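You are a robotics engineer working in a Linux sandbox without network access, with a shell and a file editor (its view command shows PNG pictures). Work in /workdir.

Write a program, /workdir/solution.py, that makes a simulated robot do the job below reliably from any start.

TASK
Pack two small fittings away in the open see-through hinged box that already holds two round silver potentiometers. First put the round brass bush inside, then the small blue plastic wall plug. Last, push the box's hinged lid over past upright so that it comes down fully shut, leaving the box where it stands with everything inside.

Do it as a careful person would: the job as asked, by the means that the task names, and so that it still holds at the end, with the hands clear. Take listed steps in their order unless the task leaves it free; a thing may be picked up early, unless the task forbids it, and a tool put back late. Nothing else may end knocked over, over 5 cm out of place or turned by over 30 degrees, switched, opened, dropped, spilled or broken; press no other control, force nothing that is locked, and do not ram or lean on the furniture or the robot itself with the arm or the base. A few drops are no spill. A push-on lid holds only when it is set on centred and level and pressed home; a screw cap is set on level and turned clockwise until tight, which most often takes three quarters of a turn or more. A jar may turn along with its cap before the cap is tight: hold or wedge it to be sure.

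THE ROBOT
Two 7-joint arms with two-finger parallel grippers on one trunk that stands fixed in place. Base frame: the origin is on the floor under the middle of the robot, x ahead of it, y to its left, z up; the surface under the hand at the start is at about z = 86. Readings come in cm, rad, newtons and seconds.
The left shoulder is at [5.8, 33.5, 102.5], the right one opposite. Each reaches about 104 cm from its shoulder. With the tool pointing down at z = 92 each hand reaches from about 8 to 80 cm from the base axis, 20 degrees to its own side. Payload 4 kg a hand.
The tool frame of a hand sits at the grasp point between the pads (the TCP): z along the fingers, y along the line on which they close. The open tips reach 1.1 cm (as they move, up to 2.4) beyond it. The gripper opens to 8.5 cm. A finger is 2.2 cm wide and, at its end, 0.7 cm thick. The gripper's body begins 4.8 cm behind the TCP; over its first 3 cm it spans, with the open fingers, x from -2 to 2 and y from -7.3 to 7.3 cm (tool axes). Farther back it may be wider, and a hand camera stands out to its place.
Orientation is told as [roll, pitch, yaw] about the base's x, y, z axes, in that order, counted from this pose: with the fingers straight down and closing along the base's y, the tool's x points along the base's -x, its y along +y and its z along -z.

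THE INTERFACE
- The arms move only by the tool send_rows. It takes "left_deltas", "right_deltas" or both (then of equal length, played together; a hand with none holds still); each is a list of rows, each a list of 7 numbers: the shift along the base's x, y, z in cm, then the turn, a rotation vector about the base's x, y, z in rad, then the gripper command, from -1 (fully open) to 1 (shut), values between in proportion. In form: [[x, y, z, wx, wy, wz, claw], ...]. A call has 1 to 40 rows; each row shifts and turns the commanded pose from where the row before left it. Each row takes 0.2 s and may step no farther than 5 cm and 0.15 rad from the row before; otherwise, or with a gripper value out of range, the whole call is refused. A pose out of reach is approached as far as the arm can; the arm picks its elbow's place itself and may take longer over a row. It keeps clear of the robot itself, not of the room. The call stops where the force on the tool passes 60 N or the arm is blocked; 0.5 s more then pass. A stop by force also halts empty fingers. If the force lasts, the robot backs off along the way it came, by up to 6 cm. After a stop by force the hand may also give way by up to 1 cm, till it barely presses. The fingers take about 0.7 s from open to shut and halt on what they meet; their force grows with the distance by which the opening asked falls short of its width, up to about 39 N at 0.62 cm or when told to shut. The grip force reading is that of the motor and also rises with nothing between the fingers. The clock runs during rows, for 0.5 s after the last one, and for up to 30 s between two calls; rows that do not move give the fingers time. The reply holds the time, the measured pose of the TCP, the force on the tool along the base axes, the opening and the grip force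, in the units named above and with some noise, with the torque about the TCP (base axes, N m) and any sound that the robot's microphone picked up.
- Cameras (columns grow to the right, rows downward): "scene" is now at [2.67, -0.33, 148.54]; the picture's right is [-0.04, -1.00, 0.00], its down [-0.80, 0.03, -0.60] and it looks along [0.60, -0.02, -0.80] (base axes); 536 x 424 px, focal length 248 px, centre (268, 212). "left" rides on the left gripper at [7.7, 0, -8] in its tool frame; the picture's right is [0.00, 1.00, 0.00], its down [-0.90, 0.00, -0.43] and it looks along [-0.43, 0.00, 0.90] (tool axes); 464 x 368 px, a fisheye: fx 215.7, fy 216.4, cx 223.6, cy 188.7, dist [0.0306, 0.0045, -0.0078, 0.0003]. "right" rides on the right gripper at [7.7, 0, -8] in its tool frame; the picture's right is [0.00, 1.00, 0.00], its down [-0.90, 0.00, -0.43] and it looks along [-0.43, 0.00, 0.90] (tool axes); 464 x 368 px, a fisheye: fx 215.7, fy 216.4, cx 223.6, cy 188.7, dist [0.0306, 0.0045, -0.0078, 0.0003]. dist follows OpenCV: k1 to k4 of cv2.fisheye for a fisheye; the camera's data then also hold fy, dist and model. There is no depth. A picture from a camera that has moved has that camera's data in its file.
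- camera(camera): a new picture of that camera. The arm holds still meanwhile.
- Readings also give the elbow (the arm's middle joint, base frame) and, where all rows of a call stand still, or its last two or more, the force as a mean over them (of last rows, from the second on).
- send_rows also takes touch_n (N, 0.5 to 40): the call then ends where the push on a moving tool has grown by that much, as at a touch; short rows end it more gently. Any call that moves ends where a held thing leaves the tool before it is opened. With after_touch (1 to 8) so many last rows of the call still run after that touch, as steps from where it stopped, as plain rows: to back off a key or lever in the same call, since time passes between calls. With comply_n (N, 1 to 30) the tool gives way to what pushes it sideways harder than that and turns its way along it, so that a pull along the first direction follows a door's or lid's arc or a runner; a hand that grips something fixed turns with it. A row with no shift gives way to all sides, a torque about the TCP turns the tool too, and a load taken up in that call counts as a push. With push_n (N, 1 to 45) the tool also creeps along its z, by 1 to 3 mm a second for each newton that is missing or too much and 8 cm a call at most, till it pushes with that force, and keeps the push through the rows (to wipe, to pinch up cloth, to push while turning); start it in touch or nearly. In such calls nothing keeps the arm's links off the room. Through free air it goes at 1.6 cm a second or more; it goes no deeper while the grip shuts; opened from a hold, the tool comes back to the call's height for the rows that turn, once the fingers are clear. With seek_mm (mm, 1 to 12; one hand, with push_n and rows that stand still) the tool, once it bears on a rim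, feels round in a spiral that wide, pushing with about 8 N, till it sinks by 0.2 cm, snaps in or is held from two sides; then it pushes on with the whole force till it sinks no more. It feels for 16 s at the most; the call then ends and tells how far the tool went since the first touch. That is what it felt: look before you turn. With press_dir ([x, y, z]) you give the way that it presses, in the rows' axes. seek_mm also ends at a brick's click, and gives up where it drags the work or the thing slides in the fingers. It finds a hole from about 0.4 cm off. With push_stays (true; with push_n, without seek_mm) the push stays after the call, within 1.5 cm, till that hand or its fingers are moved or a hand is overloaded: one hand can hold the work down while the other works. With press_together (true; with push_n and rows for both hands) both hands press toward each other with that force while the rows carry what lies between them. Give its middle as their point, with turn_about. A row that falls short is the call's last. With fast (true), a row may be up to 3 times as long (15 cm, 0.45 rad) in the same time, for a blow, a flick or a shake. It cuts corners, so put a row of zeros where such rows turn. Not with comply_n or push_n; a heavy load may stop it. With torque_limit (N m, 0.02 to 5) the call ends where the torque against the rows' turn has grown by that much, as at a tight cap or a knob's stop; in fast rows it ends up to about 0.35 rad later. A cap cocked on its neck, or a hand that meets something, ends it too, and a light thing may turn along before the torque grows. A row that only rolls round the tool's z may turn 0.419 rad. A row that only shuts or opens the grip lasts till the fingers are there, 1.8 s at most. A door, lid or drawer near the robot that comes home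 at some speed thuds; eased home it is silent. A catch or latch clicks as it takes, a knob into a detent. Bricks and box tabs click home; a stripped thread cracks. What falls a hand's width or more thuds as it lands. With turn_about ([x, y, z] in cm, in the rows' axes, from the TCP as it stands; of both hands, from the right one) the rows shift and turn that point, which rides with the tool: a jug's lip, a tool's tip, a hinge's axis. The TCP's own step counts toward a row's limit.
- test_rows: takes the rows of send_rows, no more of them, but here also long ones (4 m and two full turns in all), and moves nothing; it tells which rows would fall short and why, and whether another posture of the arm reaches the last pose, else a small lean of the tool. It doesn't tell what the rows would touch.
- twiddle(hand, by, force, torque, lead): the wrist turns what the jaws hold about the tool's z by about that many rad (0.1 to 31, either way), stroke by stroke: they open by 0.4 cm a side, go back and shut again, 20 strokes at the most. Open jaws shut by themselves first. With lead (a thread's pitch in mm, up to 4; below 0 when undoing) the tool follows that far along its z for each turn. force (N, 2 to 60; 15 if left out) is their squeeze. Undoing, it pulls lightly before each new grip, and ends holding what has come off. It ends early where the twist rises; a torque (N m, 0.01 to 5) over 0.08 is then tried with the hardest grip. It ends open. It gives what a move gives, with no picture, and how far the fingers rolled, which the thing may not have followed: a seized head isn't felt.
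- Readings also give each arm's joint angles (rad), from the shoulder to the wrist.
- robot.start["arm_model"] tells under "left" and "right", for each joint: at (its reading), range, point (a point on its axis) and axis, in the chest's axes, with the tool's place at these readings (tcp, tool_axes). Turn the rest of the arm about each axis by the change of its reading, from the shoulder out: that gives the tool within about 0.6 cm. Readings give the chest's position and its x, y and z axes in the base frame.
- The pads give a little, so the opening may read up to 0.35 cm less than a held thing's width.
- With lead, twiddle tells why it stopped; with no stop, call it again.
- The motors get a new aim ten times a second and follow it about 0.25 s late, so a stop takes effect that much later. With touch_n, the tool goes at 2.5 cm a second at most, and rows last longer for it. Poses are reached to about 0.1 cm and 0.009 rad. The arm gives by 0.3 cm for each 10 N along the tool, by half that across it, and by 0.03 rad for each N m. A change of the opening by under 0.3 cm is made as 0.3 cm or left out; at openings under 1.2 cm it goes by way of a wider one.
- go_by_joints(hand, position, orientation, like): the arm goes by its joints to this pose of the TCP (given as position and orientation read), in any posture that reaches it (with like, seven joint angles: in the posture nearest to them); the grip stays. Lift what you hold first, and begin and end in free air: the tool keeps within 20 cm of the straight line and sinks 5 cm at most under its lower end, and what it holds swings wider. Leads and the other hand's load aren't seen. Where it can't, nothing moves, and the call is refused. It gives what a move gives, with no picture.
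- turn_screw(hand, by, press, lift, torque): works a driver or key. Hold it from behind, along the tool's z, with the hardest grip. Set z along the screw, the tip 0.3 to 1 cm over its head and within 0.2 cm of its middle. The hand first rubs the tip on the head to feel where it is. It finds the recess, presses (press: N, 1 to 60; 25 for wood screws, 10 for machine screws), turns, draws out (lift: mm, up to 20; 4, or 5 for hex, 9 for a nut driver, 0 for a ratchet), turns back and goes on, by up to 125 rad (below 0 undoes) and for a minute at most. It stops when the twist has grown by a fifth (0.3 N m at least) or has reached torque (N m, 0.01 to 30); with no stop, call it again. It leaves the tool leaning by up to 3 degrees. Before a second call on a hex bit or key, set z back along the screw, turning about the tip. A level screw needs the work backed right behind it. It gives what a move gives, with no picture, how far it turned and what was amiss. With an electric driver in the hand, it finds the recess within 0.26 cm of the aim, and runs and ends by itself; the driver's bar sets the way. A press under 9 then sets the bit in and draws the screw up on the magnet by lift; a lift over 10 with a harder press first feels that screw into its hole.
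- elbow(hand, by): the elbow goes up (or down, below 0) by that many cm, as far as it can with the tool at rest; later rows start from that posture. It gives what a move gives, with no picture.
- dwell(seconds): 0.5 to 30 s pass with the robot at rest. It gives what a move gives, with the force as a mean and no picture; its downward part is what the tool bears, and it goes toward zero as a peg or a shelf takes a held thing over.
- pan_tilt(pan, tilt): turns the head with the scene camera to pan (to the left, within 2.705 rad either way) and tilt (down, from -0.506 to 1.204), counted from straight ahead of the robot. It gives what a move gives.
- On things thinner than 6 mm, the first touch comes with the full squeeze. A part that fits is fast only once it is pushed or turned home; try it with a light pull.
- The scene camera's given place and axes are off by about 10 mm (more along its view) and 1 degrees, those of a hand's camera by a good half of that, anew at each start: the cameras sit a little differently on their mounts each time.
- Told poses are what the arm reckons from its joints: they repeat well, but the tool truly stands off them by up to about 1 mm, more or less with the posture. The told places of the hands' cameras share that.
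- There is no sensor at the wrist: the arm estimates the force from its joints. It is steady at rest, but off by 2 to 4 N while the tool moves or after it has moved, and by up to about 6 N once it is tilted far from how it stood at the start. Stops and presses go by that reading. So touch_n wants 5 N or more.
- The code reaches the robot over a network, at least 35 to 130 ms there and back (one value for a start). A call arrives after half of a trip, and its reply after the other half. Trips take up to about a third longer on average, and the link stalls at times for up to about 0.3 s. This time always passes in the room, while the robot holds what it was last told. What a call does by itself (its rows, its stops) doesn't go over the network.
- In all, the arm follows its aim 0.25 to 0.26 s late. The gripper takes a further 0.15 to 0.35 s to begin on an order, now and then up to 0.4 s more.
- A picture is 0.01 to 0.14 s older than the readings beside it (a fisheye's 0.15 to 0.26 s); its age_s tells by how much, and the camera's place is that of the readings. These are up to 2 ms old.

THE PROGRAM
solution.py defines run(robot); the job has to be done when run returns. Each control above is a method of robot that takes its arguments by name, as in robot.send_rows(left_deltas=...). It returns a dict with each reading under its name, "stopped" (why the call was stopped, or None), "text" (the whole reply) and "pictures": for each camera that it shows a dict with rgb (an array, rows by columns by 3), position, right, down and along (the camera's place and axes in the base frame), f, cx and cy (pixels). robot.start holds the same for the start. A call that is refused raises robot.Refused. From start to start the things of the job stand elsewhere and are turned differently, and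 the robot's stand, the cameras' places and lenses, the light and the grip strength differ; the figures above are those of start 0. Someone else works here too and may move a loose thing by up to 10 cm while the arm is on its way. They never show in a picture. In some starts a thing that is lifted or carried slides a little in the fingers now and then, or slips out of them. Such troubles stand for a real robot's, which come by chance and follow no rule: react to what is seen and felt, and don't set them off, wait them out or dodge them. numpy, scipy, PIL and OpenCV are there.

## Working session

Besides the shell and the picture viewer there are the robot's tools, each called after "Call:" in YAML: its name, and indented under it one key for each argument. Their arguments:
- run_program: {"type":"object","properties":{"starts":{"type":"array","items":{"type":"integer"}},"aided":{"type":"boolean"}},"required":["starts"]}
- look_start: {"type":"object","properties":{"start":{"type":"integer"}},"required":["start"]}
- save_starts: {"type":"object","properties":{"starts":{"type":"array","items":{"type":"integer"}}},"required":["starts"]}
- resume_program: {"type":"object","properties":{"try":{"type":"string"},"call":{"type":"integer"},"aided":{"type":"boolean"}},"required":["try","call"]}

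Start 0 reads:
clock: 0.0
left_position: [40.51, 21.76, 115.49]
left_orientation: [-0.002, -0.002, 0.0]
left_force: [0.0, 0.0, 0.0]
left_wrist_torque: [0.0, 0.0, 0.0]
left_opening: 8.51
left_finger_force: 0.1
left_joint angles: [-0.398, 0.199, -0.895, 1.365, 0.155, 1.649, 2.665]
left_elbow: [12.89, 36.7, 143.79]
right_position: [41.71, -19.28, 110.7]
right_orientation: [0.0, 0.0, 0.0]
right_force: [0.0, 0.0, 0.0]
right_wrist_torque: [0.0, 0.0, 0.0]
right_opening: 8.51
right_finger_force: 0.1
right_joint angles: [-0.279, 0.253, -0.843, 1.459, 0.188, 1.513, 2.581]
right_elbow: [15.5, -36.5, 143.3]
chest position: [-0.0, 0.01, 102.47]
chest axes: [[1.0, -0.0002, 0.0], [0.0002, 1.0, 0.0], [0.0, 0.0, 1.0]]
head pan, tilt: [-0.04, 0.932]
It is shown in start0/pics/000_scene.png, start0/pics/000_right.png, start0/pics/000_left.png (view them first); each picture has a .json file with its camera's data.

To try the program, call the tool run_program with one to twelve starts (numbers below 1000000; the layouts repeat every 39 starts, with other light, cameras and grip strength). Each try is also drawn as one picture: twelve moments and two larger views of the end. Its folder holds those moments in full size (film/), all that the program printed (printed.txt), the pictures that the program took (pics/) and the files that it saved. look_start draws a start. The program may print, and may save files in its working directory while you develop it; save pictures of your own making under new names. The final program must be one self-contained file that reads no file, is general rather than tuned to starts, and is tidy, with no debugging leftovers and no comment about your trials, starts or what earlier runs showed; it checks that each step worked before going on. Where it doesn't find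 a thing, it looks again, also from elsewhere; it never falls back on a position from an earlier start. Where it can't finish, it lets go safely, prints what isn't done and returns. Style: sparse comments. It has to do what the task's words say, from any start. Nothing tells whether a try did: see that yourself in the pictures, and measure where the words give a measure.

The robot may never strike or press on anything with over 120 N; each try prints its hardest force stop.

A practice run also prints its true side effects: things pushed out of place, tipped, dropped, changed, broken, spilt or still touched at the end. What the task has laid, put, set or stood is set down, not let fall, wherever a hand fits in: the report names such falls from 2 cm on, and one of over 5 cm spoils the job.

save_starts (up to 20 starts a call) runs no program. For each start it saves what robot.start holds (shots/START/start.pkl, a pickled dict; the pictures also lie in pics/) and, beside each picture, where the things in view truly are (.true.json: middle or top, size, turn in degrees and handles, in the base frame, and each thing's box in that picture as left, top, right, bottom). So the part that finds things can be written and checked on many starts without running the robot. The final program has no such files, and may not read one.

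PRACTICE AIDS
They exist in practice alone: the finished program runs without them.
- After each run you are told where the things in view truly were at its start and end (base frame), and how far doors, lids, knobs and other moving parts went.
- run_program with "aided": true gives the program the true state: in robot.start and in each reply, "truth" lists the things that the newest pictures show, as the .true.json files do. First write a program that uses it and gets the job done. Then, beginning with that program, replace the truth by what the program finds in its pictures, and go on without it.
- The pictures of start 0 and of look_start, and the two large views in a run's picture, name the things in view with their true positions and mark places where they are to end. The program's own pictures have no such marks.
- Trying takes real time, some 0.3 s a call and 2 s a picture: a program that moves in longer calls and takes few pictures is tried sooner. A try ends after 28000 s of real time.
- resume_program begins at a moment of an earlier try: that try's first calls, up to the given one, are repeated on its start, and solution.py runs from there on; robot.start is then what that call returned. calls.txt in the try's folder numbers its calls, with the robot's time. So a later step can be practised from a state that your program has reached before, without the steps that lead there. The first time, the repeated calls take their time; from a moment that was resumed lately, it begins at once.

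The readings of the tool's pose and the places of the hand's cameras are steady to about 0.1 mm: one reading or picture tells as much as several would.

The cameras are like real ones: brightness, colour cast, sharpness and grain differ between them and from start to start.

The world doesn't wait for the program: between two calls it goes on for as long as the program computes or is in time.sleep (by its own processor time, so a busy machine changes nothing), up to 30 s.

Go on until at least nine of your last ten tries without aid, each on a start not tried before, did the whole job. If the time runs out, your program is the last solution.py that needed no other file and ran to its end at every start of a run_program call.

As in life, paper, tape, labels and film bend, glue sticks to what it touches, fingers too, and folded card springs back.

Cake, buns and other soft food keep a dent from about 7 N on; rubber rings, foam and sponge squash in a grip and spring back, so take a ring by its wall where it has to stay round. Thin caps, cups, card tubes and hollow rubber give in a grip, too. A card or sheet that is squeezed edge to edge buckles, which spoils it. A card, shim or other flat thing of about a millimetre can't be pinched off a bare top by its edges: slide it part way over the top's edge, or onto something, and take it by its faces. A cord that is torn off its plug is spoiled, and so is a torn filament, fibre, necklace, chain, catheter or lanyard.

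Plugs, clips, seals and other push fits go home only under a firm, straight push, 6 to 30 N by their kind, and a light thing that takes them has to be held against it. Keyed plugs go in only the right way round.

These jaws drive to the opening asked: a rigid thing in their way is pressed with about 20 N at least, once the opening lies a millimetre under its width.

```bash
cd /workdir; ls -laR . | head -50; cat start0/pics/*.json; nproc; python3 -c "import numpy, scipy, cv2; print(numpy.__version__, scipy.__version__, cv2.__version__)"; pip list 2>/dev/null
```

```text
.:
total 16
drwxr-xr-x  4 agent agent 4096 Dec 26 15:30 .
drwxr-xr-x 22 root  root  4096 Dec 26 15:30 ..
drwxr-xr-x  2 agent agent 4096 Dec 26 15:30 pics
drwxr-xr-x  3 agent agent 4096 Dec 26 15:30 start0

./pics:
total 8
drwxr-xr-x 2 agent agent 4096 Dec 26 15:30 .
drwxr-xr-x 4 agent agent 4096 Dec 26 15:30 ..

./start0:
total 12
drwxr-xr-x 3 agent agent 4096 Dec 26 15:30 .
drwxr-xr-x 4 agent agent 4096 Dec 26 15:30 ..
drwxr-xr-x 2 agent agent 4096 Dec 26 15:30 pics

./start0/pics:
total 888
drwxr-xr-x 2 agent agent   4096 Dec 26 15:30 .
drwxr-xr-x 3 agent agent   4096 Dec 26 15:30 ..
-rw-r--r-- 1 agent agent    270 Jan  1  1970 000_left.json
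-rw-r--r-- 1 agent agent 276910 Jan  1  1970 000_left.png
-rw-r--r-- 1 agent agent    272 Jan  1  1970 000_right.json
-rw-r--r-- 1 agent agent 273845 Jan  1  1970 000_right.png
-rw-r--r-- 1 agent agent    195 Jan  1  1970 000_scene.json
-rw-r--r-- 1 agent agent 334878 Jan  1  1970 000_scene.png
{"position": [32.82, 21.74, 123.52], "right": [0.0005, 1.0, -0.0015], "down": [0.9026, 0.0002, 0.4305], "along": [0.4305, -0.0015, -0.9026], "f": 215.7, "cx": 223.6, "cy": 188.7, "fy": 216.4, "dist": [0.0306, 0.0045, -0.0078, 0.0003], "model": "fisheye", "age_s": 0.235}{"position": [34.07, -19.25, 118.67], "right": [-0.0001, 1.0, -0.0004], "down": [0.9034, 0.0003, 0.4288], "along": [0.4288, -0.0003, -0.9034], "f": 215.7, "cx": 223.6, "cy": 188.7, "fy": 216.4, "dist": [0.0306, 0.0045, -0.0078, 0.0003], "model": "fisheye", "age_s": 0.222}{"position": [2.67, -0.33, 148.54], "right": [-0.0402, -0.9992, 0.0], "down": [-0.8019, 0.0322, -0.5966], "along": [0.5961, -0.024, -0.8025], "f": 247.7, "cx": 268.0, "cy": 212.0, "age_s": 0.028}2
2.3.5 1.16.1 4.12.0
```

View /workdir/start0/pics/000_scene.png

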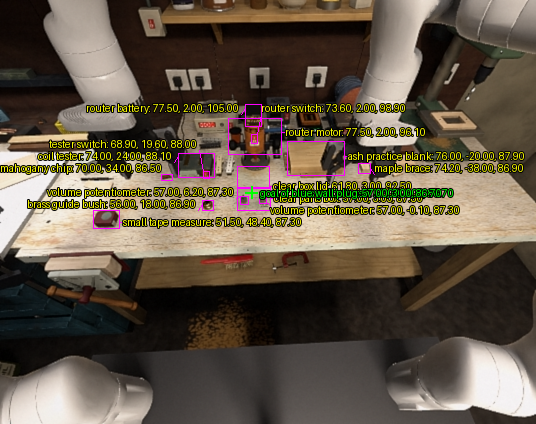

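View /workdir/start0/pics/000_right.png

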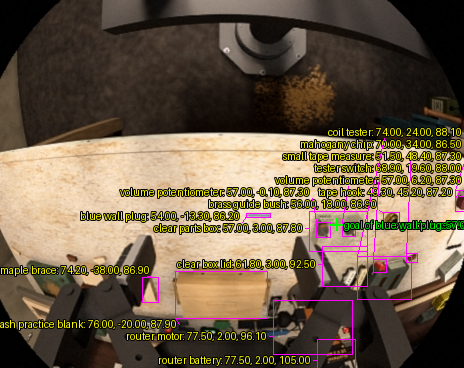

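View /workdir/start0/pics/000_left.png

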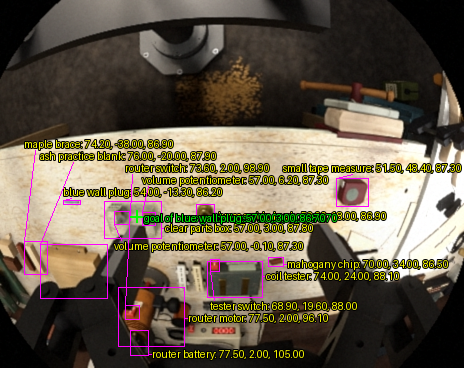

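Call:
save_starts:
  starts: [0,1,2,3,4,5,6,7,8,9,10,11,12,13,14,15,16,17,18,19]

```text
shots/0: start.pkl, pics/000_scene.true.json, pics/000_right.true.json, pics/000_left.true.json
shots/1: start.pkl, pics/000_scene.true.json, pics/000_right.true.json, pics/000_left.true.json
shots/2: start.pkl, pics/000_scene.true.json, pics/000_right.true.json, pics/000_left.true.json
shots/3: start.pkl, pics/000_scene.true.json, pics/000_right.true.json, pics/000_left.true.json
shots/4: start.pkl, pics/000_scene.true.json, pics/000_right.true.json, pics/000_left.true.json
shots/5: start.pkl, pics/000_scene.true.json, pics/000_right.true.json, pics/000_left.true.json
shots/6: start.pkl, pics/000_scene.true.json, pics/000_right.true.json, pics/000_left.true.json
shots/7: start.pkl, pics/000_scene.true.json, pics/000_right.true.json, pics/000_left.true.json
shots/8: start.pkl, pics/000_scene.true.json, pics/000_right.true.json, pics/000_left.true.json
shots/9: start.pkl, pics/000_scene.true.json, pics/000_right.true.json, pics/000_left.true.json
shots/10: start.pkl, pics/000_scene.true.json, pics/000_right.true.json, pics/000_left.true.json
shots/11: start.pkl, pics/000_scene.true.json, pics/000_right.true.json, pics/000_left.true.json
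shots/12: start.pkl, pics/000_scene.true.json, pics/000_right.true.json, pics/000_left.true.json
shots/13: start.pkl, pics/000_scene.true.json, pics/000_right.true.json, pics/000_left.true.json
shots/14: start.pkl, pics/000_scene.true.json, pics/000_right.true.json, pics/000_left.true.json
shots/15: start.pkl, pics/000_scene.true.json, pics/000_right.true.json, pics/000_left.true.json
shots/16: start.pkl, pics/000_scene.true.json, pics/000_right.true.json, pics/000_left.true.json
shots/17: start.pkl, pics/000_scene.true.json, pics/000_right.true.json, pics/000_left.true.json
shots/18: start.pkl, pics/000_scene.true.json, pics/000_right.true.json, pics/000_left.true.json
shots/19: start.pkl, pics/000_scene.true.json, pics/000_right.true.json, pics/000_left.true.json
```

```bash
cd /workdir; ls -R shots/0; cat shots/0/pics/000_scene.true.json; echo; python3 -c "
import pickle
s=pickle.load(open('shots/0/start.pkl','rb'))
for k,v in s.items():
    if k=='pictures':
        for c,p in v.items(): print(c,{a:(b.shape if a=='rgb' else b) for a,b in p.items()})
    else: print(k,repr(v))
"
```

```text
shots/0:
pics
start.pkl

shots/0/pics:
000_left.json
000_left.png
000_left.true.json
000_right.json
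000_right.png
000_right.true.json
000_scene.json
000_scene.png
000_scene.true.json
{"time_s": 0.0, "things": [{"name": "brass guide bush", "centre": [56.0, 18.0, 86.9], "size": [3.5, 3.3, 1.8], "yaw": -90.0, "tilt": 0, "foot_top_z": [86.0, 87.8], "box": [202, 200, 213, 210]}, {"name": "clear parts box", "centre": [57.0, 3.0, 87.8], "size": [10.5, 6.2, 3.6], "yaw": -90.0, "tilt": 0, "foot_top_z": [86.0, 89.6], "box": [237, 187, 270, 210]}, {"name": "blue wall plug", "centre": [54.0, -13.3, 86.2], "size": [4.6, 0.4, 0.5], "yaw": -90.0, "tilt": 0, "foot_top_z": [86.0, 86.5]}, {"name": "clear box lid", "centre": [61.8, 3.0, 92.5], "handles": [[63.5, 3.0, 95.5]], "moves": "turns", "axis": [0.0, 1.0, 0.0], "pivot": [60.1, 3.0, 89.7], "now": 120.0, "shut_open": [0.0, 120.0], "box": [237, 166, 269, 188]}, {"name": "volume potentiometer", "centre": [57.0, -0.1, 87.3], "size": [2.4, 3.0, 1.9], "yaw": -74.0, "tilt": 0, "foot_top_z": [86.4, 88.3], "box": [259, 195, 266, 203]}, {"name": "volume potentiometer", "centre": [57.0, 6.2, 87.3], "size": [2.4, 3.0, 1.9], "yaw": -90.0, "tilt": 0, "foot_top_z": [86.4, 88.3], "box": [240, 196, 248, 204]}, {"name": "tape hook", "centre": [49.3, 45.2, 87.2], "moves": "slides", "axis": [0.0, -1.0, 0.0], "now": -0.0, "shut_open": [0.0, 4.5]}, {"name": "tester switch", "centre": [68.9, 19.6, 88.0], "moves": "turns", "axis": [0.0, 1.0, 0.0], "pivot": [69.3, 19.6, 88.1], "now": -12.0, "shut_open": [-12.0, 12.0], "box": [203, 171, 209, 178]}, {"name": "router switch", "centre": [73.6, 2.0, 98.9], "moves": "turns", "axis": [0.0, 1.0, 0.0], "pivot": [74.0, 2.0, 99.0], "now": -12.0, "shut_open": [-12.0, 12.0], "box": [251, 134, 257, 143]}, {"name": "small tape measure", "centre": [51.5, 48.4, 87.3], "size": [6.0, 5.6, 2.6], "yaw": -90.0, "tilt": 0, "foot_top_z":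 [86.0, 88.6], "box": [93, 210, 119, 228]}, {"name": "ash practice blank", "centre": [76.0, -20.0, 87.9], "size": [19.0, 14.0, 3.8], "yaw": -90.0, "tilt": 0, "foot_top_z": [86.0, 89.8], "box": [287, 141, 344, 175]}, {"name": "router battery", "centre": [77.5, 2.0, 105.0], "size": [5.0, 7.0, 4.0], "yaw": -90.0, "tilt": 0, "foot_top_z": [103.0, 107.0], "box": [245, 104, 261, 126]}, {"name": "mahogany chip", "centre": [70.0, 34.0, 86.5], "size": [3.4, 1.5, 0.9], "yaw": -75.0, "tilt": 0, "foot_top_z": [86.0, 86.9], "box": [161, 174, 172, 180]}, {"name": "coil tester", "centre": [74.0, 24.0, 88.1], "size": [12.4, 9.0, 4.2], "yaw": -90.0, "tilt": 0, "foot_top_z": [86.0, 90.2], "box": [178, 153, 214, 177]}, {"name": "router motor", "centre": [77.5, 2.0, 96.1], "handles": [[77.5, 10.0, 93.6], [77.5, -6.0, 93.6]], "moves": "slides", "axis": [0.0, 0.0, -1.0], "now": -0.0, "shut_open": [0.0, 2.2], "box": [228, 118, 281, 154]}, {"name": "maple brace", "centre": [74.2, -38.0, 86.9], "size": [2.8, 10.5, 1.8], "yaw": -90.0, "tilt": 0, "foot_top_z": [86.0, 87.8], "box": [358, 163, 370, 173]}]}
stopped None
text 'clock: 0.0\nleft_position: [40.51, 21.76, 115.49]\nleft_orientation: [-0.002, -0.002, 0.0]\nleft_force: [0.0, 0.0, 0.0]\nleft_wrist_torque: [0.0, 0.0, 0.0]\nleft_opening: 8.51\nleft_finger_force: 0.1\nleft_joint angles: [-0.398, 0.199, -0.895, 1.365, 0.155, 1.649, 2.665]\nleft_elbow: [12.89, 36.7, 143.79]\nright_position: [41.71, -19.28, 110.7]\nright_orientation: [0.0, 0.0, 0.0]\nright_force: [0.0, 0.0, 0.0]\nright_wrist_torque: [0.0, 0.0, 0.0]\nright_opening: 8.51\nright_finger_force: 0.1\nright_joint angles: [-0.279, 0.253, -0.843, 1.459, 0.188, 1.513, 2.581]\nright_elbow: [15.5, -36.5, 143.3]\nchest position: [-0.0, 0.01, 102.47]\nchest axes: [[1.0, -0.0002, 0.0], [0.0002, 1.0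, 0.0], [0.0, 0.0, 1.0]]\nhead pan, tilt: [-0.04, 0.932]'
clock 0.0
left_position [40.51, 21.76, 115.49]
left_orientation [-0.002, -0.002, 0.0]
left_force [0.0, 0.0, 0.0]
left_wrist_torque [0.0, 0.0, 0.0]
left_opening 8.51
left_finger_force 0.1
left_joint angles [-0.398, 0.199, -0.895, 1.365, 0.155, 1.649, 2.665]
left_elbow [12.89, 36.7, 143.79]
right_position [41.71, -19.28, 110.7]
right_orientation [0.0, 0.0, 0.0]
right_force [0.0, 0.0, 0.0]
right_wrist_torque [0.0, 0.0, 0.0]
right_opening 8.51
right_finger_force 0.1
right_joint angles [-0.279, 0.253, -0.843, 1.459, 0.188, 1.513, 2.581]
right_elbow [15.5, -36.5, 143.3]
chest position [-0.0, 0.01, 102.47]
chest axes [[1.0, -0.0002, 0.0], [0.0002, 1.0, 0.0], [0.0, 0.0, 1.0]]
head pan, tilt [-0.04, 0.932]
scene {'position': array([  2.67,  -0.33, 148.54]), 'right': array([-0.0402, -0.9992,  0.    ]), 'down': array([-0.8019,  0.0322, -0.5966]), 'along': array([ 0.5961, -0.024 , -0.8025]), 'f': 247.7, 'cx': 268.0, 'cy': 212.0, 'age_s': 0.028, 'rgb': (424, 536, 3)}
right {'position': array([ 34.07, -19.25, 118.67]), 'right': array([-1.e-04,  1.e+00, -4.e-04]), 'down': array([9.034e-01, 3.000e-04, 4.288e-01]), 'along': array([ 4.288e-01, -3.000e-04, -9.034e-01]), 'f': 215.7, 'cx': 223.6, 'cy': 188.7, 'fy': 216.4, 'dist': array([ 0.0306,  0.0045, -0.0078,  0.0003]), 'model': 'fisheye', 'age_s': 0.222, 'rgb': (368, 464, 3)}
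left {'position': array([ 32.82,  21.74, 123.52]), 'right': array([ 5.0e-04,  1.0e+00, -1.5e-03]), 'down': array([9.026e-01, 2.000e-04, 4.305e-01]), 'along': array([ 0.4305, -0.0015, -0.9026]), 'f': 215.7, 'cx': 223.6, 'cy': 188.7, 'fy': 216.4, 'dist': array([ 0.0306,  0.0045, -0.0078,  0.0003]), 'model': 'fisheye', 'age_s': 0.235, 'rgb': (368, 464, 3)}
arm_model {'left': {'at': [-0.39724, 0.19862, -0.89553, 1.36432, 0.15481, 1.64934, 2.66599], 'range': [[-3.05433, 3.05433], [-2.19911, 2.19911], [-3.05433, 3.05433], [0.03491, 2.53073], [-3.05433, 3.05433], [-2.04204, 2.04204], [-3.05433, 3.05433]], 'point': [[6.0, 33.0, -12.84], [5.79, 33.5, 0.0], [9.37, 35.69, 20.62], [12.9, 36.74, 41.35], [31.07, 26.66, 43.12], [40.45, 21.81, 43.97], [40.47, 21.77, 27.22]], 'axis': [[0.0, 0.0, -1.0], [-0.3869, 0.9221, 0.0], [0.1819, 0.0763, 0.9804], [0.4638, 0.8725, -0.154], [0.886, -0.4568, 0.0803], [0.4582, 0.8888, -0.0002], [0.0016, -0.0011, -1.0]], 'slides': [False, False, False, False, False, False, False], 'tcp': [40.49, 21.76, 13.02], 'tool_axes': [[-1.0, 0.0003, -0.0016], [0.0003, 1.0, -0.0011], [0.0016, -0.0011, -1.0]]}, 'right': {'at': [-0.27908, 0.2529, -0.84387, 1.45927, 0.18832, 1.51355, 2.58221], 'range': [[-3.05433, 3.05433], [-2.19911, 2.19911], [-3.05433, 3.05433], [0.03491, 2.53073], [-3.05433, 3.05433], [-2.04204, 2.04204], [-3.05433, 3.05433]], 'point': [[6.0, -33.0, -12.84], [5.85, -33.52, 0.0], [10.74, -35.58, 20.37], [15.47, -36.5, 40.86], [32.78, -24.91, 39.78], [41.73, -19.29, 39.17], [41.72, -19.27, 22.42]], 'axis': [[0.0, 0.0, 1.0], [0.2755, 0.9613, 0.0], [-0.2405, 0.0689, -0.9682], [-0.5123, 0.8382, 0.187], [-0.8461, -0.53, 0.0576], [-0.5309, 0.8475, 0.0001], [0.0003, 0.0001, 1.0]], 'slides': [False, False, False, False, False, False, False], 'tcp': [41.71,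 -19.27, 8.22], 'tool_axes': [[-1.0, -0.0002, 0.0003], [-0.0002, 1.0, -0.0001], [-0.0003, -0.0001, -1.0]]}}
```

Call:
save_starts:
  starts: [20,21,22,23,24,25,26,27,28,29,30,31,32,33,34,35,36,37,38]

```text
shots/20: start.pkl, pics/000_scene.true.json, pics/000_right.true.json, pics/000_left.true.json
shots/21: start.pkl, pics/000_scene.true.json, pics/000_right.true.json, pics/000_left.true.json
shots/22: start.pkl, pics/000_scene.true.json, pics/000_right.true.json, pics/000_left.true.json
shots/23: start.pkl, pics/000_scene.true.json, pics/000_right.true.json, pics/000_left.true.json
shots/24: start.pkl, pics/000_scene.true.json, pics/000_right.true.json, pics/000_left.true.json
shots/25: start.pkl, pics/000_scene.true.json, pics/000_right.true.json, pics/000_left.true.json
shots/26: start.pkl, pics/000_scene.true.json, pics/000_right.true.json, pics/000_left.true.json
shots/27: start.pkl, pics/000_scene.true.json, pics/000_right.true.json, pics/000_left.true.json
shots/28: start.pkl, pics/000_scene.true.json, pics/000_right.true.json, pics/000_left.true.json
shots/29: start.pkl, pics/000_scene.true.json, pics/000_right.true.json, pics/000_left.true.json
shots/30: start.pkl, pics/000_scene.true.json, pics/000_right.true.json, pics/000_left.true.json
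shots/31: start.pkl, pics/000_scene.true.json, pics/000_right.true.json, pics/000_left.true.json
shots/32: start.pkl, pics/000_scene.true.json, pics/000_right.true.json, pics/000_left.true.json
shots/33: start.pkl, pics/000_scene.true.json, pics/000_right.true.json, pics/000_left.true.json
shots/34: start.pkl, pics/000_scene.true.json, pics/000_right.true.json, pics/000_left.true.json
shots/35: start.pkl, pics/000_scene.true.json, pics/000_right.true.json, pics/000_left.true.json
shots/36: start.pkl, pics/000_scene.true.json, pics/000_right.true.json, pics/000_left.true.json
shots/37: start.pkl, pics/000_scene.true.json, pics/000_right.true.json, pics/000_left.true.json
shots/38: start.pkl, pics/000_scene.true.json, pics/000_right.true.json, pics/000_left.true.json
```

```bash
cd /workdir; cat > summ.py <<'E'
import json,pickle,sys,glob,os
for i in sorted(int(os.path.basename(p)) for p in glob.glob('shots/*')):
    s=pickle.load(open(f'shots/{i}/start.pkl','rb'))
    th={}
    pots=[]
    for c in ['scene','left','right']:
        for t in json.load(open(f'shots/{i}/pics/000_{c}.true.json'))['things']:
            if 'potent' in t['name']:
                if t['centre'] not in [p['centre'] for p in pots]: pots.append(t)
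            th[t['name']]=t
    print('==',i,s['left_position'],s['right_position'],s['chest position'],s['head pan, tilt'])
    for n in ['clear parts box','brass guide bush','blue wall plug']:
        t=th.get(n)
        print('  ',n,t and (t['centre'],t['size'],t['yaw'],t['tilt'],t['foot_top_z']))
    t=th['clear box lid'];print('   lid',t['centre'],t['handles'],t['axis'],t['pivot'],t['now'],t['shut_open'])
    print('   pots',[(p['centre'],p['yaw']) for p in pots])
E
python3 summ.py
```

```text
== 0 [40.51, 21.76, 115.49] [41.71, -19.28, 110.7] [-0.0, 0.01, 102.47] [-0.04, 0.932]
   clear parts box ([57.0, 3.0, 87.8], [10.5, 6.2, 3.6], -90.0, 0, [86.0, 89.6])
   brass guide bush ([56.0, 18.0, 86.9], [3.5, 3.3, 1.8], -90.0, 0, [86.0, 87.8])
   blue wall plug ([54.0, -13.3, 86.2], [4.6, 0.4, 0.5], -90.0, 0, [86.0, 86.5])
   lid [61.8, 3.0, 92.5] [[63.5, 3.0, 95.5]] [0.0, 1.0, 0.0] [60.1, 3.0, 89.7] 120.0 [0.0, 120.0]
   pots [([57.0, -0.1, 87.3], -74.0), ([57.0, 6.2, 87.3], -90.0)]
== 1 [45.32, 7.77, 110.95] [37.92, -26.1, 116.43] [-0.01, 0.0, 102.48] [0.04, 0.979]
   clear parts box ([52.0, -7.0, 87.8], [10.5, 6.2, 3.6], -90.0, 0, [86.0, 89.6])
   brass guide bush ([51.0, 8.0, 86.9], [3.5, 3.3, 1.8], -90.0, 0, [86.0, 87.8])
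   blue wall plug ([49.0, -23.3, 86.2], [4.6, 0.4, 0.5], -90.0, 0, [86.0, 86.5])
   lid [56.8, -7.0, 92.5] [[58.5, -7.0, 95.5]] [0.0, 1.0, 0.0] [55.1, -7.0, 89.7] 120.0 [0.0, 120.0]
   pots [([52.0, -3.8, 87.3], -90.0), ([52.0, -10.1, 87.3], -74.0)]
== 2 [31.93, 19.85, 120.79] [42.88, -16.68, 112.84] [0.0, -0.01, 102.49] [0.058, 0.805]
   clear parts box ([62.0, 8.0, 87.8], [10.5, 6.2, 3.6], -90.0, 0, [86.0, 89.6])
   brass guide bush ([61.0, 23.0, 86.9], [3.5, 3.3, 1.8], -90.0, 0, [86.0, 87.8])
   blue wall plug ([59.0, -8.3, 86.2], [4.6, 0.4, 0.5], -90.0, 0, [86.0, 86.5])
   lid [66.8, 8.0, 92.5] [[68.5, 8.0, 95.5]] [0.0, 1.0, 0.0] [65.1, 8.0, 89.7] 120.0 [0.0, 120.0]
   pots [([62.0, 4.9, 87.3], -74.0), ([62.0, 11.2, 87.3], -90.0)]
== 3 [38.58, 25.07, 114.55] [36.86, -7.25, 115.12] [0.0, -0.0, 102.46] [0.36, 0.955]
   clear parts box ([57.0, 8.0, 87.8], [10.5, 6.2, 3.6], -90.0, 0, [86.0, 89.6])
   brass guide bush ([56.0, 23.0, 86.9], [3.5, 3.3, 1.8], -90.0, 0, [86.0, 87.8])
   blue wall plug ([54.0, -8.3, 86.2], [4.6, 0.4, 0.5], -90.0, 0, [86.0, 86.5])
   lid [61.8, 8.0, 92.5] [[63.5, 8.0, 95.5]] [0.0, 1.0, 0.0] [60.1, 8.0, 89.7] 120.0 [0.0, 120.0]
   pots [([57.0, 11.2, 87.3], -90.0), ([57.0, 4.9, 87.3], -74.0)]
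== 4 [43.73, 14.21, 111.86] [40.2, -22.47, 116.81] [0.01, 0.0, 102.47] [-0.157, 0.756]
   clear parts box ([62.0, -2.0, 87.8], [10.5, 6.2, 3.6], -90.0, 0, [86.0, 89.6])
   brass guide bush ([61.0, 13.0, 86.9], [3.5, 3.3, 1.8], -90.0, 0, [86.0, 87.8])
   blue wall plug ([59.0, -18.3, 86.2], [4.6, 0.4, 0.5], -90.0, 0, [86.0, 86.5])
   lid [66.8, -2.0, 92.5] [[68.5, -2.0, 95.5]] [0.0, 1.0, 0.0] [65.1, -2.0, 89.7] 120.0 [0.0, 120.0]
   pots [([62.0, 1.2, 87.3], -90.0), ([62.0, -5.1, 87.3], -74.0)]
== 5 [44.57, 11.29, 108.73] [40.11, -22.43, 116.75] [0.01, 0.02, 102.47] [0.161, 0.569]
   clear parts box ([62.0, -7.0, 87.8], [10.5, 6.2, 3.6], -90.0, 0, [86.0, 89.6])
   brass guide bush ([61.0, 8.0, 86.9], [3.5, 3.3, 1.8], -90.0, 0, [86.0, 87.8])
   blue wall plug ([59.0, -23.3, 86.2], [4.6, 0.4, 0.5], -90.0, 0, [86.0, 86.5])
   lid [66.8, -7.0, 92.5] [[68.5, -7.0, 95.5]] [0.0, 1.0, 0.0] [65.1, -7.0, 89.7] 120.0 [0.0, 120.0]
   pots [([62.0, -3.8, 87.3], -90.0), ([62.0, -10.1, 87.3], -74.0)]
== 6 [43.38, 15.18, 111.26] [33.25, -17.56, 121.52] [-0.0, -0.0, 102.49] [0.01, 0.782]
   clear parts box ([67.0, -2.0, 87.8], [10.5, 6.2, 3.6], -90.0, 0, [86.0, 89.6])
   brass guide bush ([66.0, 13.0, 86.9], [3.5, 3.3, 1.8], -90.0, 0, [86.0, 87.8])
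   blue wall plug ([64.0, -18.3, 86.2], [4.6, 0.4, 0.5], -90.0, 0, [86.0, 86.5])
   lid [71.8, -2.0, 92.5] [[73.5, -2.0, 95.5]] [0.0, 1.0, 0.0] [70.1, -2.0, 89.7] 120.0 [0.0, 120.0]
   pots [([67.0, 1.2, 87.3], -90.0), ([67.0, -5.1, 87.3], -74.0)]
== 7 [42.38, 17.85, 113.73] [40.36, -21.97, 110.93] [-0.01, -0.01, 102.47] [0.234, 0.674]
   clear parts box ([52.0, -2.0, 87.8], [10.5, 6.2, 3.6], -90.0, 0, [86.0, 89.6])
   brass guide bush ([51.0, 13.0, 86.9], [3.5, 3.3, 1.8], -90.0, 0, [86.0, 87.8])
   blue wall plug ([49.0, -18.3, 86.2], [4.6, 0.4, 0.5], -90.0, 0, [86.0, 86.5])
   lid [56.8, -2.0, 92.5] [[58.5, -2.0, 95.5]] [0.0, 1.0, 0.0] [55.1, -2.0, 89.7] 120.0 [0.0, 120.0]
   pots [([52.0, -5.1, 87.3], -74.0), ([52.0, 1.2, 87.3], -90.0)]
== 8 [39.82, 23.06, 113.62] [43.54, -14.76, 111.35] [0.01, -0.01, 102.47] [0.347, 0.686]
   clear parts box ([52.0, 8.0, 87.8], [10.5, 6.2, 3.6], -90.0, 0, [86.0, 89.6])
   brass guide bush ([51.0, 23.0, 86.9], [3.5, 3.3, 1.8], -90.0, 0, [86.0, 87.8])
   blue wall plug ([49.0, -8.3, 86.2], [4.6, 0.4, 0.5], -90.0, 0, [86.0, 86.5])
   lid [56.8, 8.0, 92.5] [[58.5, 8.0, 95.5]] [0.0, 1.0, 0.0] [55.1, 8.0, 89.7] 120.0 [0.0, 120.0]
   pots [([52.0, 11.2, 87.3], -90.0), ([52.0, 4.9, 87.3], -74.0)]
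== 9 [42.2, 18.23, 114.04] [34.2, -15.58, 120.59] [0.01, 0.01, 102.47] [-0.122, 0.841]
   clear parts box ([67.0, -2.0, 87.8], [10.5, 6.2, 3.6], -90.0, 0, [86.0, 89.6])
   brass guide bush ([66.0, 13.0, 86.9], [3.5, 3.3, 1.8], -90.0, 0, [86.0, 87.8])
   blue wall plug ([64.0, -18.3, 86.2], [4.6, 0.4, 0.5], -90.0, 0, [86.0, 86.5])
   lid [71.8, -2.0, 92.5] [[73.5, -2.0, 95.5]] [0.0, 1.0, 0.0] [70.1, -2.0, 89.7] 120.0 [0.0, 120.0]
   pots [([67.0, 1.2, 87.3], -90.0), ([67.0, -5.1, 87.3], -74.0)]
== 10 [32.29, 56.12, 117.73] [35.2, -13.28, 117.46] [0.0, -0.01, 102.5] [0.091, 0.771]
   clear parts box ([67.0, -2.0, 87.8], [10.5, 6.2, 3.6], -90.0, 0, [86.0, 89.6])
   brass guide bush ([66.0, 13.0, 86.9], [3.5, 3.3, 1.8], -90.0, 0, [86.0, 87.8])
   blue wall plug ([64.0, -18.3, 86.2], [4.6, 0.4, 0.5], -90.0, 0, [86.0, 86.5])
   lid [71.8, -2.0, 92.5] [[73.5, -2.0, 95.5]] [0.0, 1.0, 0.0] [70.1, -2.0, 89.7] 120.0 [0.0, 120.0]
   pots []
== 11 [38.84, 24.68, 118.24] [37.3, -4.78, 108.72] [0.01, 0.01, 102.48] [0.082, 0.677]
   clear parts box ([67.0, 13.0, 87.8], [10.5, 6.2, 3.6], -90.0, 0, [86.0, 89.6])
   brass guide bush ([66.0, 28.0, 86.9], [3.5, 3.3, 1.8], -90.0, 0, [86.0, 87.8])
   blue wall plug ([64.0, -3.3, 86.2], [4.6, 0.4, 0.5], -90.0, 0, [86.0, 86.5])
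   lid [71.8, 13.0, 92.5] [[73.5, 13.0, 95.5]] [0.0, 1.0, 0.0] [70.1, 13.0, 89.7] 120.0 [0.0, 120.0]
   pots [([67.0, 9.9, 87.3], -74.0), ([67.0, 16.2, 87.3], -90.0)]
== 12 [33.69, 16.75, 119.89] [44.45, -11.72, 113.13] [-0.02, 0.01, 102.48] [0.162, 0.873]
   clear parts box ([62.0, 3.0, 87.8], [10.5, 6.2, 3.6], -90.0, 0, [86.0, 89.6])
   brass guide bush ([61.0, 18.0, 86.9], [3.5, 3.3, 1.8], -90.0, 0, [86.0, 87.8])
   blue wall plug ([59.0, -13.3, 86.2], [4.6, 0.4, 0.5], -90.0, 0, [86.0, 86.5])
   lid [66.8, 3.0, 92.5] [[68.5, 3.0, 95.5]] [0.0, 1.0, 0.0] [65.1, 3.0, 89.7] 120.0 [0.0, 120.0]
   pots [([62.0, -0.1, 87.3], -74.0), ([62.0, 6.2, 87.3], -90.0)]
== 13 [35.32, 12.95, 118.4] [35.15, -13.44, 117.58] [-0.01, 0.0, 102.48] [-0.147, 0.585]
   clear parts box ([62.0, 3.0, 87.8], [10.5, 6.2, 3.6], -90.0, 0, [86.0, 89.6])
   brass guide bush ([61.0, 18.0, 86.9], [3.5, 3.3, 1.8], -90.0, 0, [86.0, 87.8])
   blue wall plug ([59.0, -13.3, 86.2], [4.6, 0.4, 0.5], -90.0, 0, [86.0, 86.5])
   lid [66.8, 3.0, 92.5] [[68.5, 3.0, 95.5]] [0.0, 1.0, 0.0] [65.1, 3.0, 89.7] 120.0 [0.0, 120.0]
   pots [([62.0, 6.2, 87.3], -90.0), ([62.0, -0.1, 87.3], -74.0)]
== 14 [42.92, 16.48, 114.42] [42.65, -17.21, 108.69] [-0.01, 0.0, 102.48] [-0.223, 0.831]
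   clear parts box ([52.0, 3.0, 87.8], [10.5, 6.2, 3.6], -90.0, 0, [86.0, 89.6])
   brass guide bush ([51.0, 18.0, 86.9], [3.5, 3.3, 1.8], -90.0, 0, [86.0, 87.8])
   blue wall plug ([49.0, -13.3, 86.2], [4.6, 0.4, 0.5], -90.0, 0, [86.0, 86.5])
   lid [56.8, 3.0, 92.5] [[58.5, 3.0, 95.5]] [0.0, 1.0, 0.0] [55.1, 3.0, 89.7] 120.0 [0.0, 120.0]
   pots [([52.0, -0.1, 87.3], -74.0), ([52.0, 6.2, 87.3], -90.0)]
== 15 [34.75, 14.41, 118.36] [35.03, -13.67, 116.21] [-0.01, -0.02, 102.48] [-0.169, 0.845]
   clear parts box ([52.0, 3.0, 87.8], [10.5, 6.2, 3.6], -90.0, 0, [86.0, 89.6])
   brass guide bush ([51.0, 18.0, 86.9], [3.5, 3.3, 1.8], -90.0, 0, [86.0, 87.8])
   blue wall plug ([49.0, -13.3, 86.2], [4.6, 0.4, 0.5], -90.0, 0, [86.0, 86.5])
   lid [56.8, 3.0, 92.5] [[58.5, 3.0, 95.5]] [0.0, 1.0, 0.0] [55.1, 3.0, 89.7] 120.0 [0.0, 120.0]
   pots [([52.0, -0.1, 87.3], -74.0), ([52.0, 6.2, 87.3], -90.0)]
== 16 [36.19, 10.34, 117.49] [32.8, -18.42, 119.83] [-0.01, 0.01, 102.48] [-0.325, 0.822]
   clear parts box ([62.0, -2.0, 87.8], [10.5, 6.2, 3.6], -90.0, 0, [86.0, 89.6])
   brass guide bush ([61.0, 13.0, 86.9], [3.5, 3.3, 1.8], -90.0, 0, [86.0, 87.8])
   blue wall plug ([59.0, -18.3, 86.2], [4.6, 0.4, 0.5], -90.0, 0, [86.0, 86.5])
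   lid [66.8, -2.0, 92.5] [[68.5, -2.0, 95.5]] [0.0, 1.0, 0.0] [65.1, -2.0, 89.7] 120.0 [0.0, 120.0]
   pots [([62.0, 1.2, 87.3], -90.0), ([62.0, -5.1, 87.3], -74.0)]
== 17 [42.58, 17.34, 115.45] [35.28, -13.12, 118.9] [-0.0, 0.0, 102.48] [0.304, 0.585]
   clear parts box ([67.0, 3.0, 87.8], [10.5, 6.2, 3.6], -90.0, 0, [86.0, 89.6])
   brass guide bush ([66.0, 18.0, 86.9], [3.5, 3.3, 1.8], -90.0, 0, [86.0, 87.8])
   blue wall plug ([64.0, -13.3, 86.2], [4.6, 0.4, 0.5], -90.0, 0, [86.0, 86.5])
   lid [71.8, 3.0, 92.5] [[73.5, 3.0, 95.5]] [0.0, 1.0, 0.0] [70.1, 3.0, 89.7] 120.0 [0.0, 120.0]
   pots [([67.0, 6.2, 87.3], -90.0), ([67.0, -0.1, 87.3], -74.0)]
== 18 [42.79, 16.85, 108.68] [40.75, -21.19, 115.65] [0.01, -0.01, 102.48] [0.077, 0.663]
   clear parts box ([52.0, -2.0, 87.8], [10.5, 6.2, 3.6], -90.0, 0, [86.0, 89.6])
   brass guide bush ([51.0, 13.0, 86.9], [3.5, 3.3, 1.8], -90.0, 0, [86.0, 87.8])
   blue wall plug ([49.0, -18.3, 86.2], [4.6, 0.4, 0.5], -90.0, 0, [86.0, 86.5])
   lid [56.8, -2.0, 92.5] [[58.5, -2.0, 95.5]] [0.0, 1.0, 0.0] [55.1, -2.0, 89.7] 120.0 [0.0, 120.0]
   pots [([52.0, 1.2, 87.3], -90.0), ([52.0, -5.1, 87.3], -74.0)]
== 19 [36.92, 27.43, 119.17] [45.59, -6.16, 116.33] [0.01, 0.01, 102.46] [0.023, 0.639]
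   clear parts box ([52.0, 13.0, 87.8], [10.5, 6.2, 3.6], -90.0, 0, [86.0, 89.6])
   brass guide bush ([51.0, 28.0, 86.9], [3.5, 3.3, 1.8], -90.0, 0, [86.0, 87.8])
   blue wall plug ([49.0, -3.3, 86.2], [4.6, 0.4, 0.5], -90.0, 0, [86.0, 86.5])
   lid [56.8, 13.0, 92.5] [[58.5, 13.0, 95.5]] [0.0, 1.0, 0.0] [55.1, 13.0, 89.7] 120.0 [0.0, 120.0]
   pots [([52.0, 9.9, 87.3], -74.0), ([52.0, 16.2, 87.3], -90.0)]
== 20 [36.66, 27.73, 119.42] [36.47, -9.11, 116.18] [0.01, 0.01, 102.47] [-0.005, 0.853]
   clear parts box ([62.0, 13.0, 87.8], [10.5, 6.2, 3.6], -90.0, 0, [86.0, 89.6])
   brass guide bush ([61.0, 28.0, 86.9], [3.5, 3.3, 1.8], -90.0, 0, [86.0, 87.8])
   blue wall plug None
   lid [66.8, 13.0, 92.5] [[68.5, 13.0, 95.5]] [0.0, 1.0, 0.0] [65.1, 13.0, 89.7] 120.0 [0.0, 120.0]
   pots [([62.0, 16.2, 87.3], -90.0), ([62.0, 9.9, 87.3], -74.0)]
== 21 [36.62, 8.55, 118.91] [31.57, -20.49, 121.44] [-0.0, 0.0, 102.5] [-0.108, 0.831]
   clear parts box ([57.0, -7.0, 87.8], [10.5, 6.2, 3.6], -90.0, 0, [86.0, 89.6])
   brass guide bush ([56.0, 8.0, 86.9], [3.5, 3.3, 1.8], -90.0, 0, [86.0, 87.8])
   blue wall plug None
   lid [61.8, -7.0, 92.5] [[63.5, -7.0, 95.5]] [0.0, 1.0, 0.0] [60.1, -7.0, 89.7] 120.0 [0.0, 120.0]
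   pots [([57.0, -3.8, 87.3], -90.0), ([57.0, -10.1, 87.3], -74.0)]
== 22 [42.74, 16.92, 114.92] [42.19, -18.39, 115.93] [-0.01, -0.0, 102.47] [-0.195, 0.599]
   clear parts box ([67.0, 3.0, 87.8], [10.5, 6.2, 3.6], -90.0, 0, [86.0, 89.6])
   brass guide bush ([66.0, 18.0, 86.9], [3.5, 3.3, 1.8], -90.0, 0, [86.0, 87.8])
   blue wall plug ([64.0, -13.3, 86.2], [4.6, 0.4, 0.5], -90.0, 0, [86.0, 86.5])
   lid [71.8, 3.0, 92.5] [[73.5, 3.0, 95.5]] [0.0, 1.0, 0.0] [70.1, 3.0, 89.7] 120.0 [0.0, 120.0]
   pots [([67.0, 6.2, 87.3], -90.0), ([67.0, -0.1, 87.3], -74.0)]
== 23 [43.12, 15.85, 113.32] [34.42, -15.16, 121.11] [0.01, -0.01, 102.48] [0.183, 0.747]
   clear parts box ([52.0, -2.0, 87.8], [10.5, 6.2, 3.6], -90.0, 0, [86.0, 89.6])
   brass guide bush ([51.0, 13.0, 86.9], [3.5, 3.3, 1.8], -90.0, 0, [86.0, 87.8])
   blue wall plug ([49.0, -18.3, 86.2], [4.6, 0.4, 0.5], -90.0, 0, [86.0, 86.5])
   lid [56.8, -2.0, 92.5] [[58.5, -2.0, 95.5]] [0.0, 1.0, 0.0] [55.1, -2.0, 89.7] 120.0 [0.0, 120.0]
   pots [([52.0, 1.2, 87.3], -90.0), ([52.0, -5.1, 87.3], -74.0)]
== 24 [40.48, 21.83, 112.39] [33.86, -16.48, 120.47] [-0.01, -0.01, 102.48] [0.147, 0.799]
   clear parts box ([67.0, 3.0, 87.8], [10.5, 6.2, 3.6], -90.0, 0, [86.0, 89.6])
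   brass guide bush ([66.0, 18.0, 86.9], [3.5, 3.3, 1.8], -90.0, 0, [86.0, 87.8])
   blue wall plug ([64.0, -13.3, 86.2], [4.6, 0.4, 0.5], -90.0, 0, [86.0, 86.5])
   lid [71.8, 3.0, 92.5] [[73.5, 3.0, 95.5]] [0.0, 1.0, 0.0] [70.1, 3.0, 89.7] 120.0 [0.0, 120.0]
   pots [([67.0, 6.2, 87.3], -90.0), ([67.0, -0.1, 87.3], -74.0)]
== 25 [39.17, 24.01, 113.72] [45.1, -8.9, 111.39] [0.0, -0.0, 102.49] [0.236, 0.883]
   clear parts box ([62.0, 13.0, 87.8], [10.5, 6.2, 3.6], -90.0, 0, [86.0, 89.6])
   brass guide bush ([61.0, 28.0, 86.9], [3.5, 3.3, 1.8], -90.0, 0, [86.0, 87.8])
   blue wall plug ([59.0, -3.3, 86.2], [4.6, 0.4, 0.5], -90.0, 0, [86.0, 86.5])
   lid [66.8, 13.0, 92.5] [[68.5, 13.0, 95.5]] [0.0, 1.0, 0.0] [65.1, 13.0, 89.7] 120.0 [0.0, 120.0]
   pots [([62.0, 9.9, 87.3], -74.0), ([62.0, 16.2, 87.3], -90.0)]
== 26 [33.56, 17.06, 120.11] [35.93, -11.15, 118.81] [0.01, 0.01, 102.47] [-0.202, 0.581]
   clear parts box ([62.0, 3.0, 87.8], [10.5, 6.2, 3.6], -90.0, 0, [86.0, 89.6])
   brass guide bush ([61.0, 18.0, 86.9], [3.5, 3.3, 1.8], -90.0, 0, [86.0, 87.8])
   blue wall plug ([59.0, -13.3, 86.2], [4.6, 0.4, 0.5], -90.0, 0, [86.0, 86.5])
   lid [66.8, 3.0, 92.5] [[68.5, 3.0, 95.5]] [0.0, 1.0, 0.0] [65.1, 3.0, 89.7] 120.0 [0.0, 120.0]
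   pots [([62.0, -0.1, 87.3], -74.0), ([62.0, 6.2, 87.3], -90.0)]
== 27 [32.26, 19.38, 120.82] [42.62, -17.19, 112.34] [-0.0, 0.0, 102.48] [0.07, 0.876]
   clear parts box ([57.0, 3.0, 87.8], [10.5, 6.2, 3.6], -90.0, 0, [86.0, 89.6])
   brass guide bush ([56.0, 18.0, 86.9], [3.5, 3.3, 1.8], -90.0, 0, [86.0, 87.8])
   blue wall plug ([54.0, -13.3, 86.2], [4.6, 0.4, 0.5], -90.0, 0, [86.0, 86.5])
   lid [61.8, 3.0, 92.5] [[63.5, 3.0, 95.5]] [0.0, 1.0, 0.0] [60.1, 3.0, 89.7] 120.0 [0.0, 120.0]
   pots [([57.0, -0.1, 87.3], -74.0), ([57.0, 6.2, 87.3], -90.0)]
== 28 [44.22, 12.7, 112.09] [35.29, -12.97, 118.83] [-0.0, 0.01, 102.49] [-0.166, 0.806]
   clear parts box ([57.0, -2.0, 87.8], [10.5, 6.2, 3.6], -90.0, 0, [86.0, 89.6])
   brass guide bush ([56.0, 13.0, 86.9], [3.5, 3.3, 1.8], -90.0, 0, [86.0, 87.8])
   blue wall plug ([54.0, -18.3, 86.2], [4.6, 0.4, 0.5], -90.0, 0, [86.0, 86.5])
   lid [61.8, -2.0, 92.5] [[63.5, -2.0, 95.5]] [0.0, 1.0, 0.0] [60.1, -2.0, 89.7] 120.0 [0.0, 120.0]
   pots [([57.0, 1.2, 87.3], -90.0), ([57.0, -5.1, 87.3], -74.0)]
== 29 [42.88, 16.52, 111.56] [42.78, -16.84, 114.18] [0.01, -0.0, 102.48] [-0.148, 0.675]
   clear parts box ([62.0, 3.0, 87.8], [10.5, 6.2, 3.6], -90.0, 0, [86.0, 89.6])
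   brass guide bush ([61.0, 18.0, 86.9], [3.5, 3.3, 1.8], -90.0, 0, [86.0, 87.8])
   blue wall plug ([59.0, -13.3, 86.2], [4.6, 0.4, 0.5], -90.0, 0, [86.0, 86.5])
   lid [66.8, 3.0, 92.5] [[68.5, 3.0, 95.5]] [0.0, 1.0, 0.0] [65.1, 3.0, 89.7] 120.0 [0.0, 120.0]
   pots [([62.0, 6.2, 87.3], -90.0), ([62.0, -0.1, 87.3], -74.0)]
== 30 [33.03, 18.0, 118.12] [41.39, -19.92, 111.31] [0.02, 0.0, 102.48] [-0.145, 0.792]
   clear parts box ([62.0, 3.0, 87.8], [10.5, 6.2, 3.6], -90.0, 0, [86.0, 89.6])
   brass guide bush ([61.0, 18.0, 86.9], [3.5, 3.3, 1.8], -90.0, 0, [86.0, 87.8])
   blue wall plug ([59.0, -13.3, 86.2], [4.6, 0.4, 0.5], -90.0, 0, [86.0, 86.5])
   lid [66.8, 3.0, 92.5] [[68.5, 3.0, 95.5]] [0.0, 1.0, 0.0] [65.1, 3.0, 89.7] 120.0 [0.0, 120.0]
   pots [([62.0, 6.2, 87.3], -90.0)]
== 31 [36.24, 10.06, 114.27] [32.78, -18.53, 120.47] [-0.01, 0.02, 102.48] [-0.278, 0.614]
   clear parts box ([62.0, -2.0, 87.8], [10.5, 6.2, 3.6], -90.0, 0, [86.0, 89.6])
   brass guide bush ([61.0, 13.0, 86.9], [3.5, 3.3, 1.8], -90.0, 0, [86.0, 87.8])
   blue wall plug ([59.0, -18.3, 86.2], [4.6, 0.4, 0.5], -90.0, 0, [86.0, 86.5])
   lid [66.8, -2.0, 92.5] [[68.5, -2.0, 95.5]] [0.0, 1.0, 0.0] [65.1, -2.0, 89.7] 120.0 [0.0, 120.0]
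   pots [([62.0, 1.2, 87.3], -90.0), ([62.0, -5.1, 87.3], -74.0)]
== 32 [37.81, 26.12, 116.51] [35.77, -11.8, 117.21] [-0.01, -0.01, 102.49] [-0.014, 0.709]
   clear parts box ([52.0, 8.0, 87.8], [10.5, 6.2, 3.6], -90.0, 0, [86.0, 89.6])
   brass guide bush ([51.0, 23.0, 86.9], [3.5, 3.3, 1.8], -90.0, 0, [86.0, 87.8])
   blue wall plug ([49.0, -8.3, 86.2], [4.6, 0.4, 0.5], -90.0, 0, [86.0, 86.5])
   lid [56.8, 8.0, 92.5] [[58.5, 8.0, 95.5]] [0.0, 1.0, 0.0] [55.1, 8.0, 89.7] 120.0 [0.0, 120.0]
   pots [([52.0, 11.2, 87.3], -90.0), ([52.0, 4.9, 87.3], -74.0)]
== 33 [45.17, 8.46, 110.96] [38.89, -24.53, 114.43] [0.02, 0.0, 102.49] [-0.223, 0.888]
   clear parts box ([57.0, -7.0, 87.8], [10.5, 6.2, 3.6], -90.0, 0, [86.0, 89.6])
   brass guide bush ([56.0, 8.0, 86.9], [3.5, 3.3, 1.8], -90.0, 0, [86.0, 87.8])
   blue wall plug ([54.0, -23.3, 86.2], [4.6, 0.4, 0.5], -90.0, 0, [86.0, 86.5])
   lid [61.8, -7.0, 92.5] [[63.5, -7.0, 95.5]] [0.0, 1.0, 0.0] [60.1, -7.0, 89.7] 120.0 [0.0, 120.0]
   pots [([57.0, -3.8, 87.3], -90.0), ([57.0, -10.1, 87.3], -74.0)]
== 34 [35.87, 11.49, 115.42] [33.07, -17.95, 119.76] [0.0, -0.0, 102.48] [-0.431, 1.007]
   clear parts box ([52.0, -7.0, 87.8], [10.5, 6.2, 3.6], -90.0, 0, [86.0, 89.6])
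   brass guide bush ([51.0, 8.0, 86.9], [3.5, 3.3, 1.8], -90.0, 0, [86.0, 87.8])
   blue wall plug ([49.0, -23.3, 86.2], [4.6, 0.4, 0.5], -90.0, 0, [86.0, 86.5])
   lid [56.8, -7.0, 92.5] [[58.5, -7.0, 95.5]] [0.0, 1.0, 0.0] [55.1, -7.0, 89.7] 120.0 [0.0, 120.0]
   pots [([52.0, -3.8, 87.3], -90.0), ([52.0, -10.1, 87.3], -74.0)]
== 35 [34.14, 15.82, 117.89] [43.16, -15.56, 112.93] [0.0, -0.01, 102.48] [-0.068, 0.702]
   clear parts box ([57.0, -2.0, 87.8], [10.5, 6.2, 3.6], -90.0, 0, [86.0, 89.6])
   brass guide bush ([56.0, 13.0, 86.9], [3.5, 3.3, 1.8], -90.0, 0, [86.0, 87.8])
   blue wall plug ([54.0, -18.3, 86.2], [4.6, 0.4, 0.5], -90.0, 0, [86.0, 86.5])
   lid [61.8, -2.0, 92.5] [[63.5, -2.0, 95.5]] [0.0, 1.0, 0.0] [60.1, -2.0, 89.7] 120.0 [0.0, 120.0]
   pots [([57.0, -5.1, 87.3], -74.0), ([57.0, 1.2, 87.3], -90.0)]
== 36 [33.95, 16.14, 119.61] [43.68, -14.32, 110.82] [0.0, 0.01, 102.47] [-0.155, 0.567]
   clear parts box ([62.0, 3.0, 87.8], [10.5, 6.2, 3.6], -90.0, 0, [86.0, 89.6])
   brass guide bush ([61.0, 18.0, 86.9], [3.5, 3.3, 1.8], -90.0, 0, [86.0, 87.8])
   blue wall plug ([59.0, -13.3, 86.2], [4.6, 0.4, 0.5], -90.0, 0, [86.0, 86.5])
   lid [66.8, 3.0, 92.5] [[68.5, 3.0, 95.5]] [0.0, 1.0, 0.0] [65.1, 3.0, 89.7] 120.0 [0.0, 120.0]
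   pots [([62.0, -0.1, 87.3], -74.0), ([62.0, 6.2, 87.3], -90.0)]
== 37 [30.31, 58.15, 115.55] [44.03, -13.17, 113.84] [-0.0, 0.01, 102.48] [0.157, 0.665]
   clear parts box ([62.0, 3.0, 87.8], [10.5, 6.2, 3.6], -90.0, 0, [86.0, 89.6])
   brass guide bush ([61.0, 18.0, 86.9], [3.5, 3.3, 1.8], -90.0, 0, [86.0, 87.8])
   blue wall plug None
   lid [66.8, 3.0, 92.5] [[68.5, 3.0, 95.5]] [0.0, 1.0, 0.0] [65.1, 3.0, 89.7] 120.0 [0.0, 120.0]
   pots [([62.0, -0.1, 87.3], -74.0), ([62.0, 6.2, 87.3], -90.0)]
== 38 [35.17, 13.33, 118.54] [34.88, -14.09, 116.57] [-0.0, 0.01, 102.49] [0.342, 0.803]
   clear parts box ([57.0, 3.0, 87.8], [10.5, 6.2, 3.6], -90.0, 0, [86.0, 89.6])
   brass guide bush ([56.0, 18.0, 86.9], [3.5, 3.3, 1.8], -90.0, 0, [86.0, 87.8])
   blue wall plug ([54.0, -13.3, 86.2], [4.6, 0.4, 0.5], -90.0, 0, [86.0, 86.5])
   lid [61.8, 3.0, 92.5] [[63.5, 3.0, 95.5]] [0.0, 1.0, 0.0] [60.1, 3.0, 89.7] 120.0 [0.0, 120.0]
   pots [([57.0, 6.2, 87.3], -90.0), ([57.0, -0.1, 87.3], -74.0)]
```

```bash
cd /workdir; mkdir -p v; cat > vv.py <<'E'
import cv2,numpy as np,sys
def up(p,s=2,crop=None):
    im=cv2.imread(p)
    if crop: im=im[crop[1]:crop[3],crop[0]:crop[2]]
    return cv2.resize(im,None,fx=s,fy=s,interpolation=cv2.INTER_CUBIC)
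def grid(ims,n):
    h=max(i.shape[0] for i in ims);w=max(i.shape[1] for i in ims)
    rows=(len(ims)+n-1)//n
    G=np.zeros((rows*h,n*w,3),np.uint8)
    for k,i in enumerate(ims):
        G[k//n*h:k//n*h+i.shape[0],k%n*w:k%n*w+i.shape[1]]=i
    return G
E
python3 -c "
from vv import *
cv2.imwrite('v/a.png',up('shots/0/pics/000_scene.png',5,(150,90,380,240)))
cv2.imwrite('v/b.png',grid([up('shots/0/pics/000_left.png',1.6),up('shots/0/pics/000_right.png',1.6)],2))
cv2.imwrite('v/c.png',grid([up(f'shots/{i}/pics/000_scene.png',1) for i in (1,2,5,10,20,21)],3))
"
```

```text
(no output)
```

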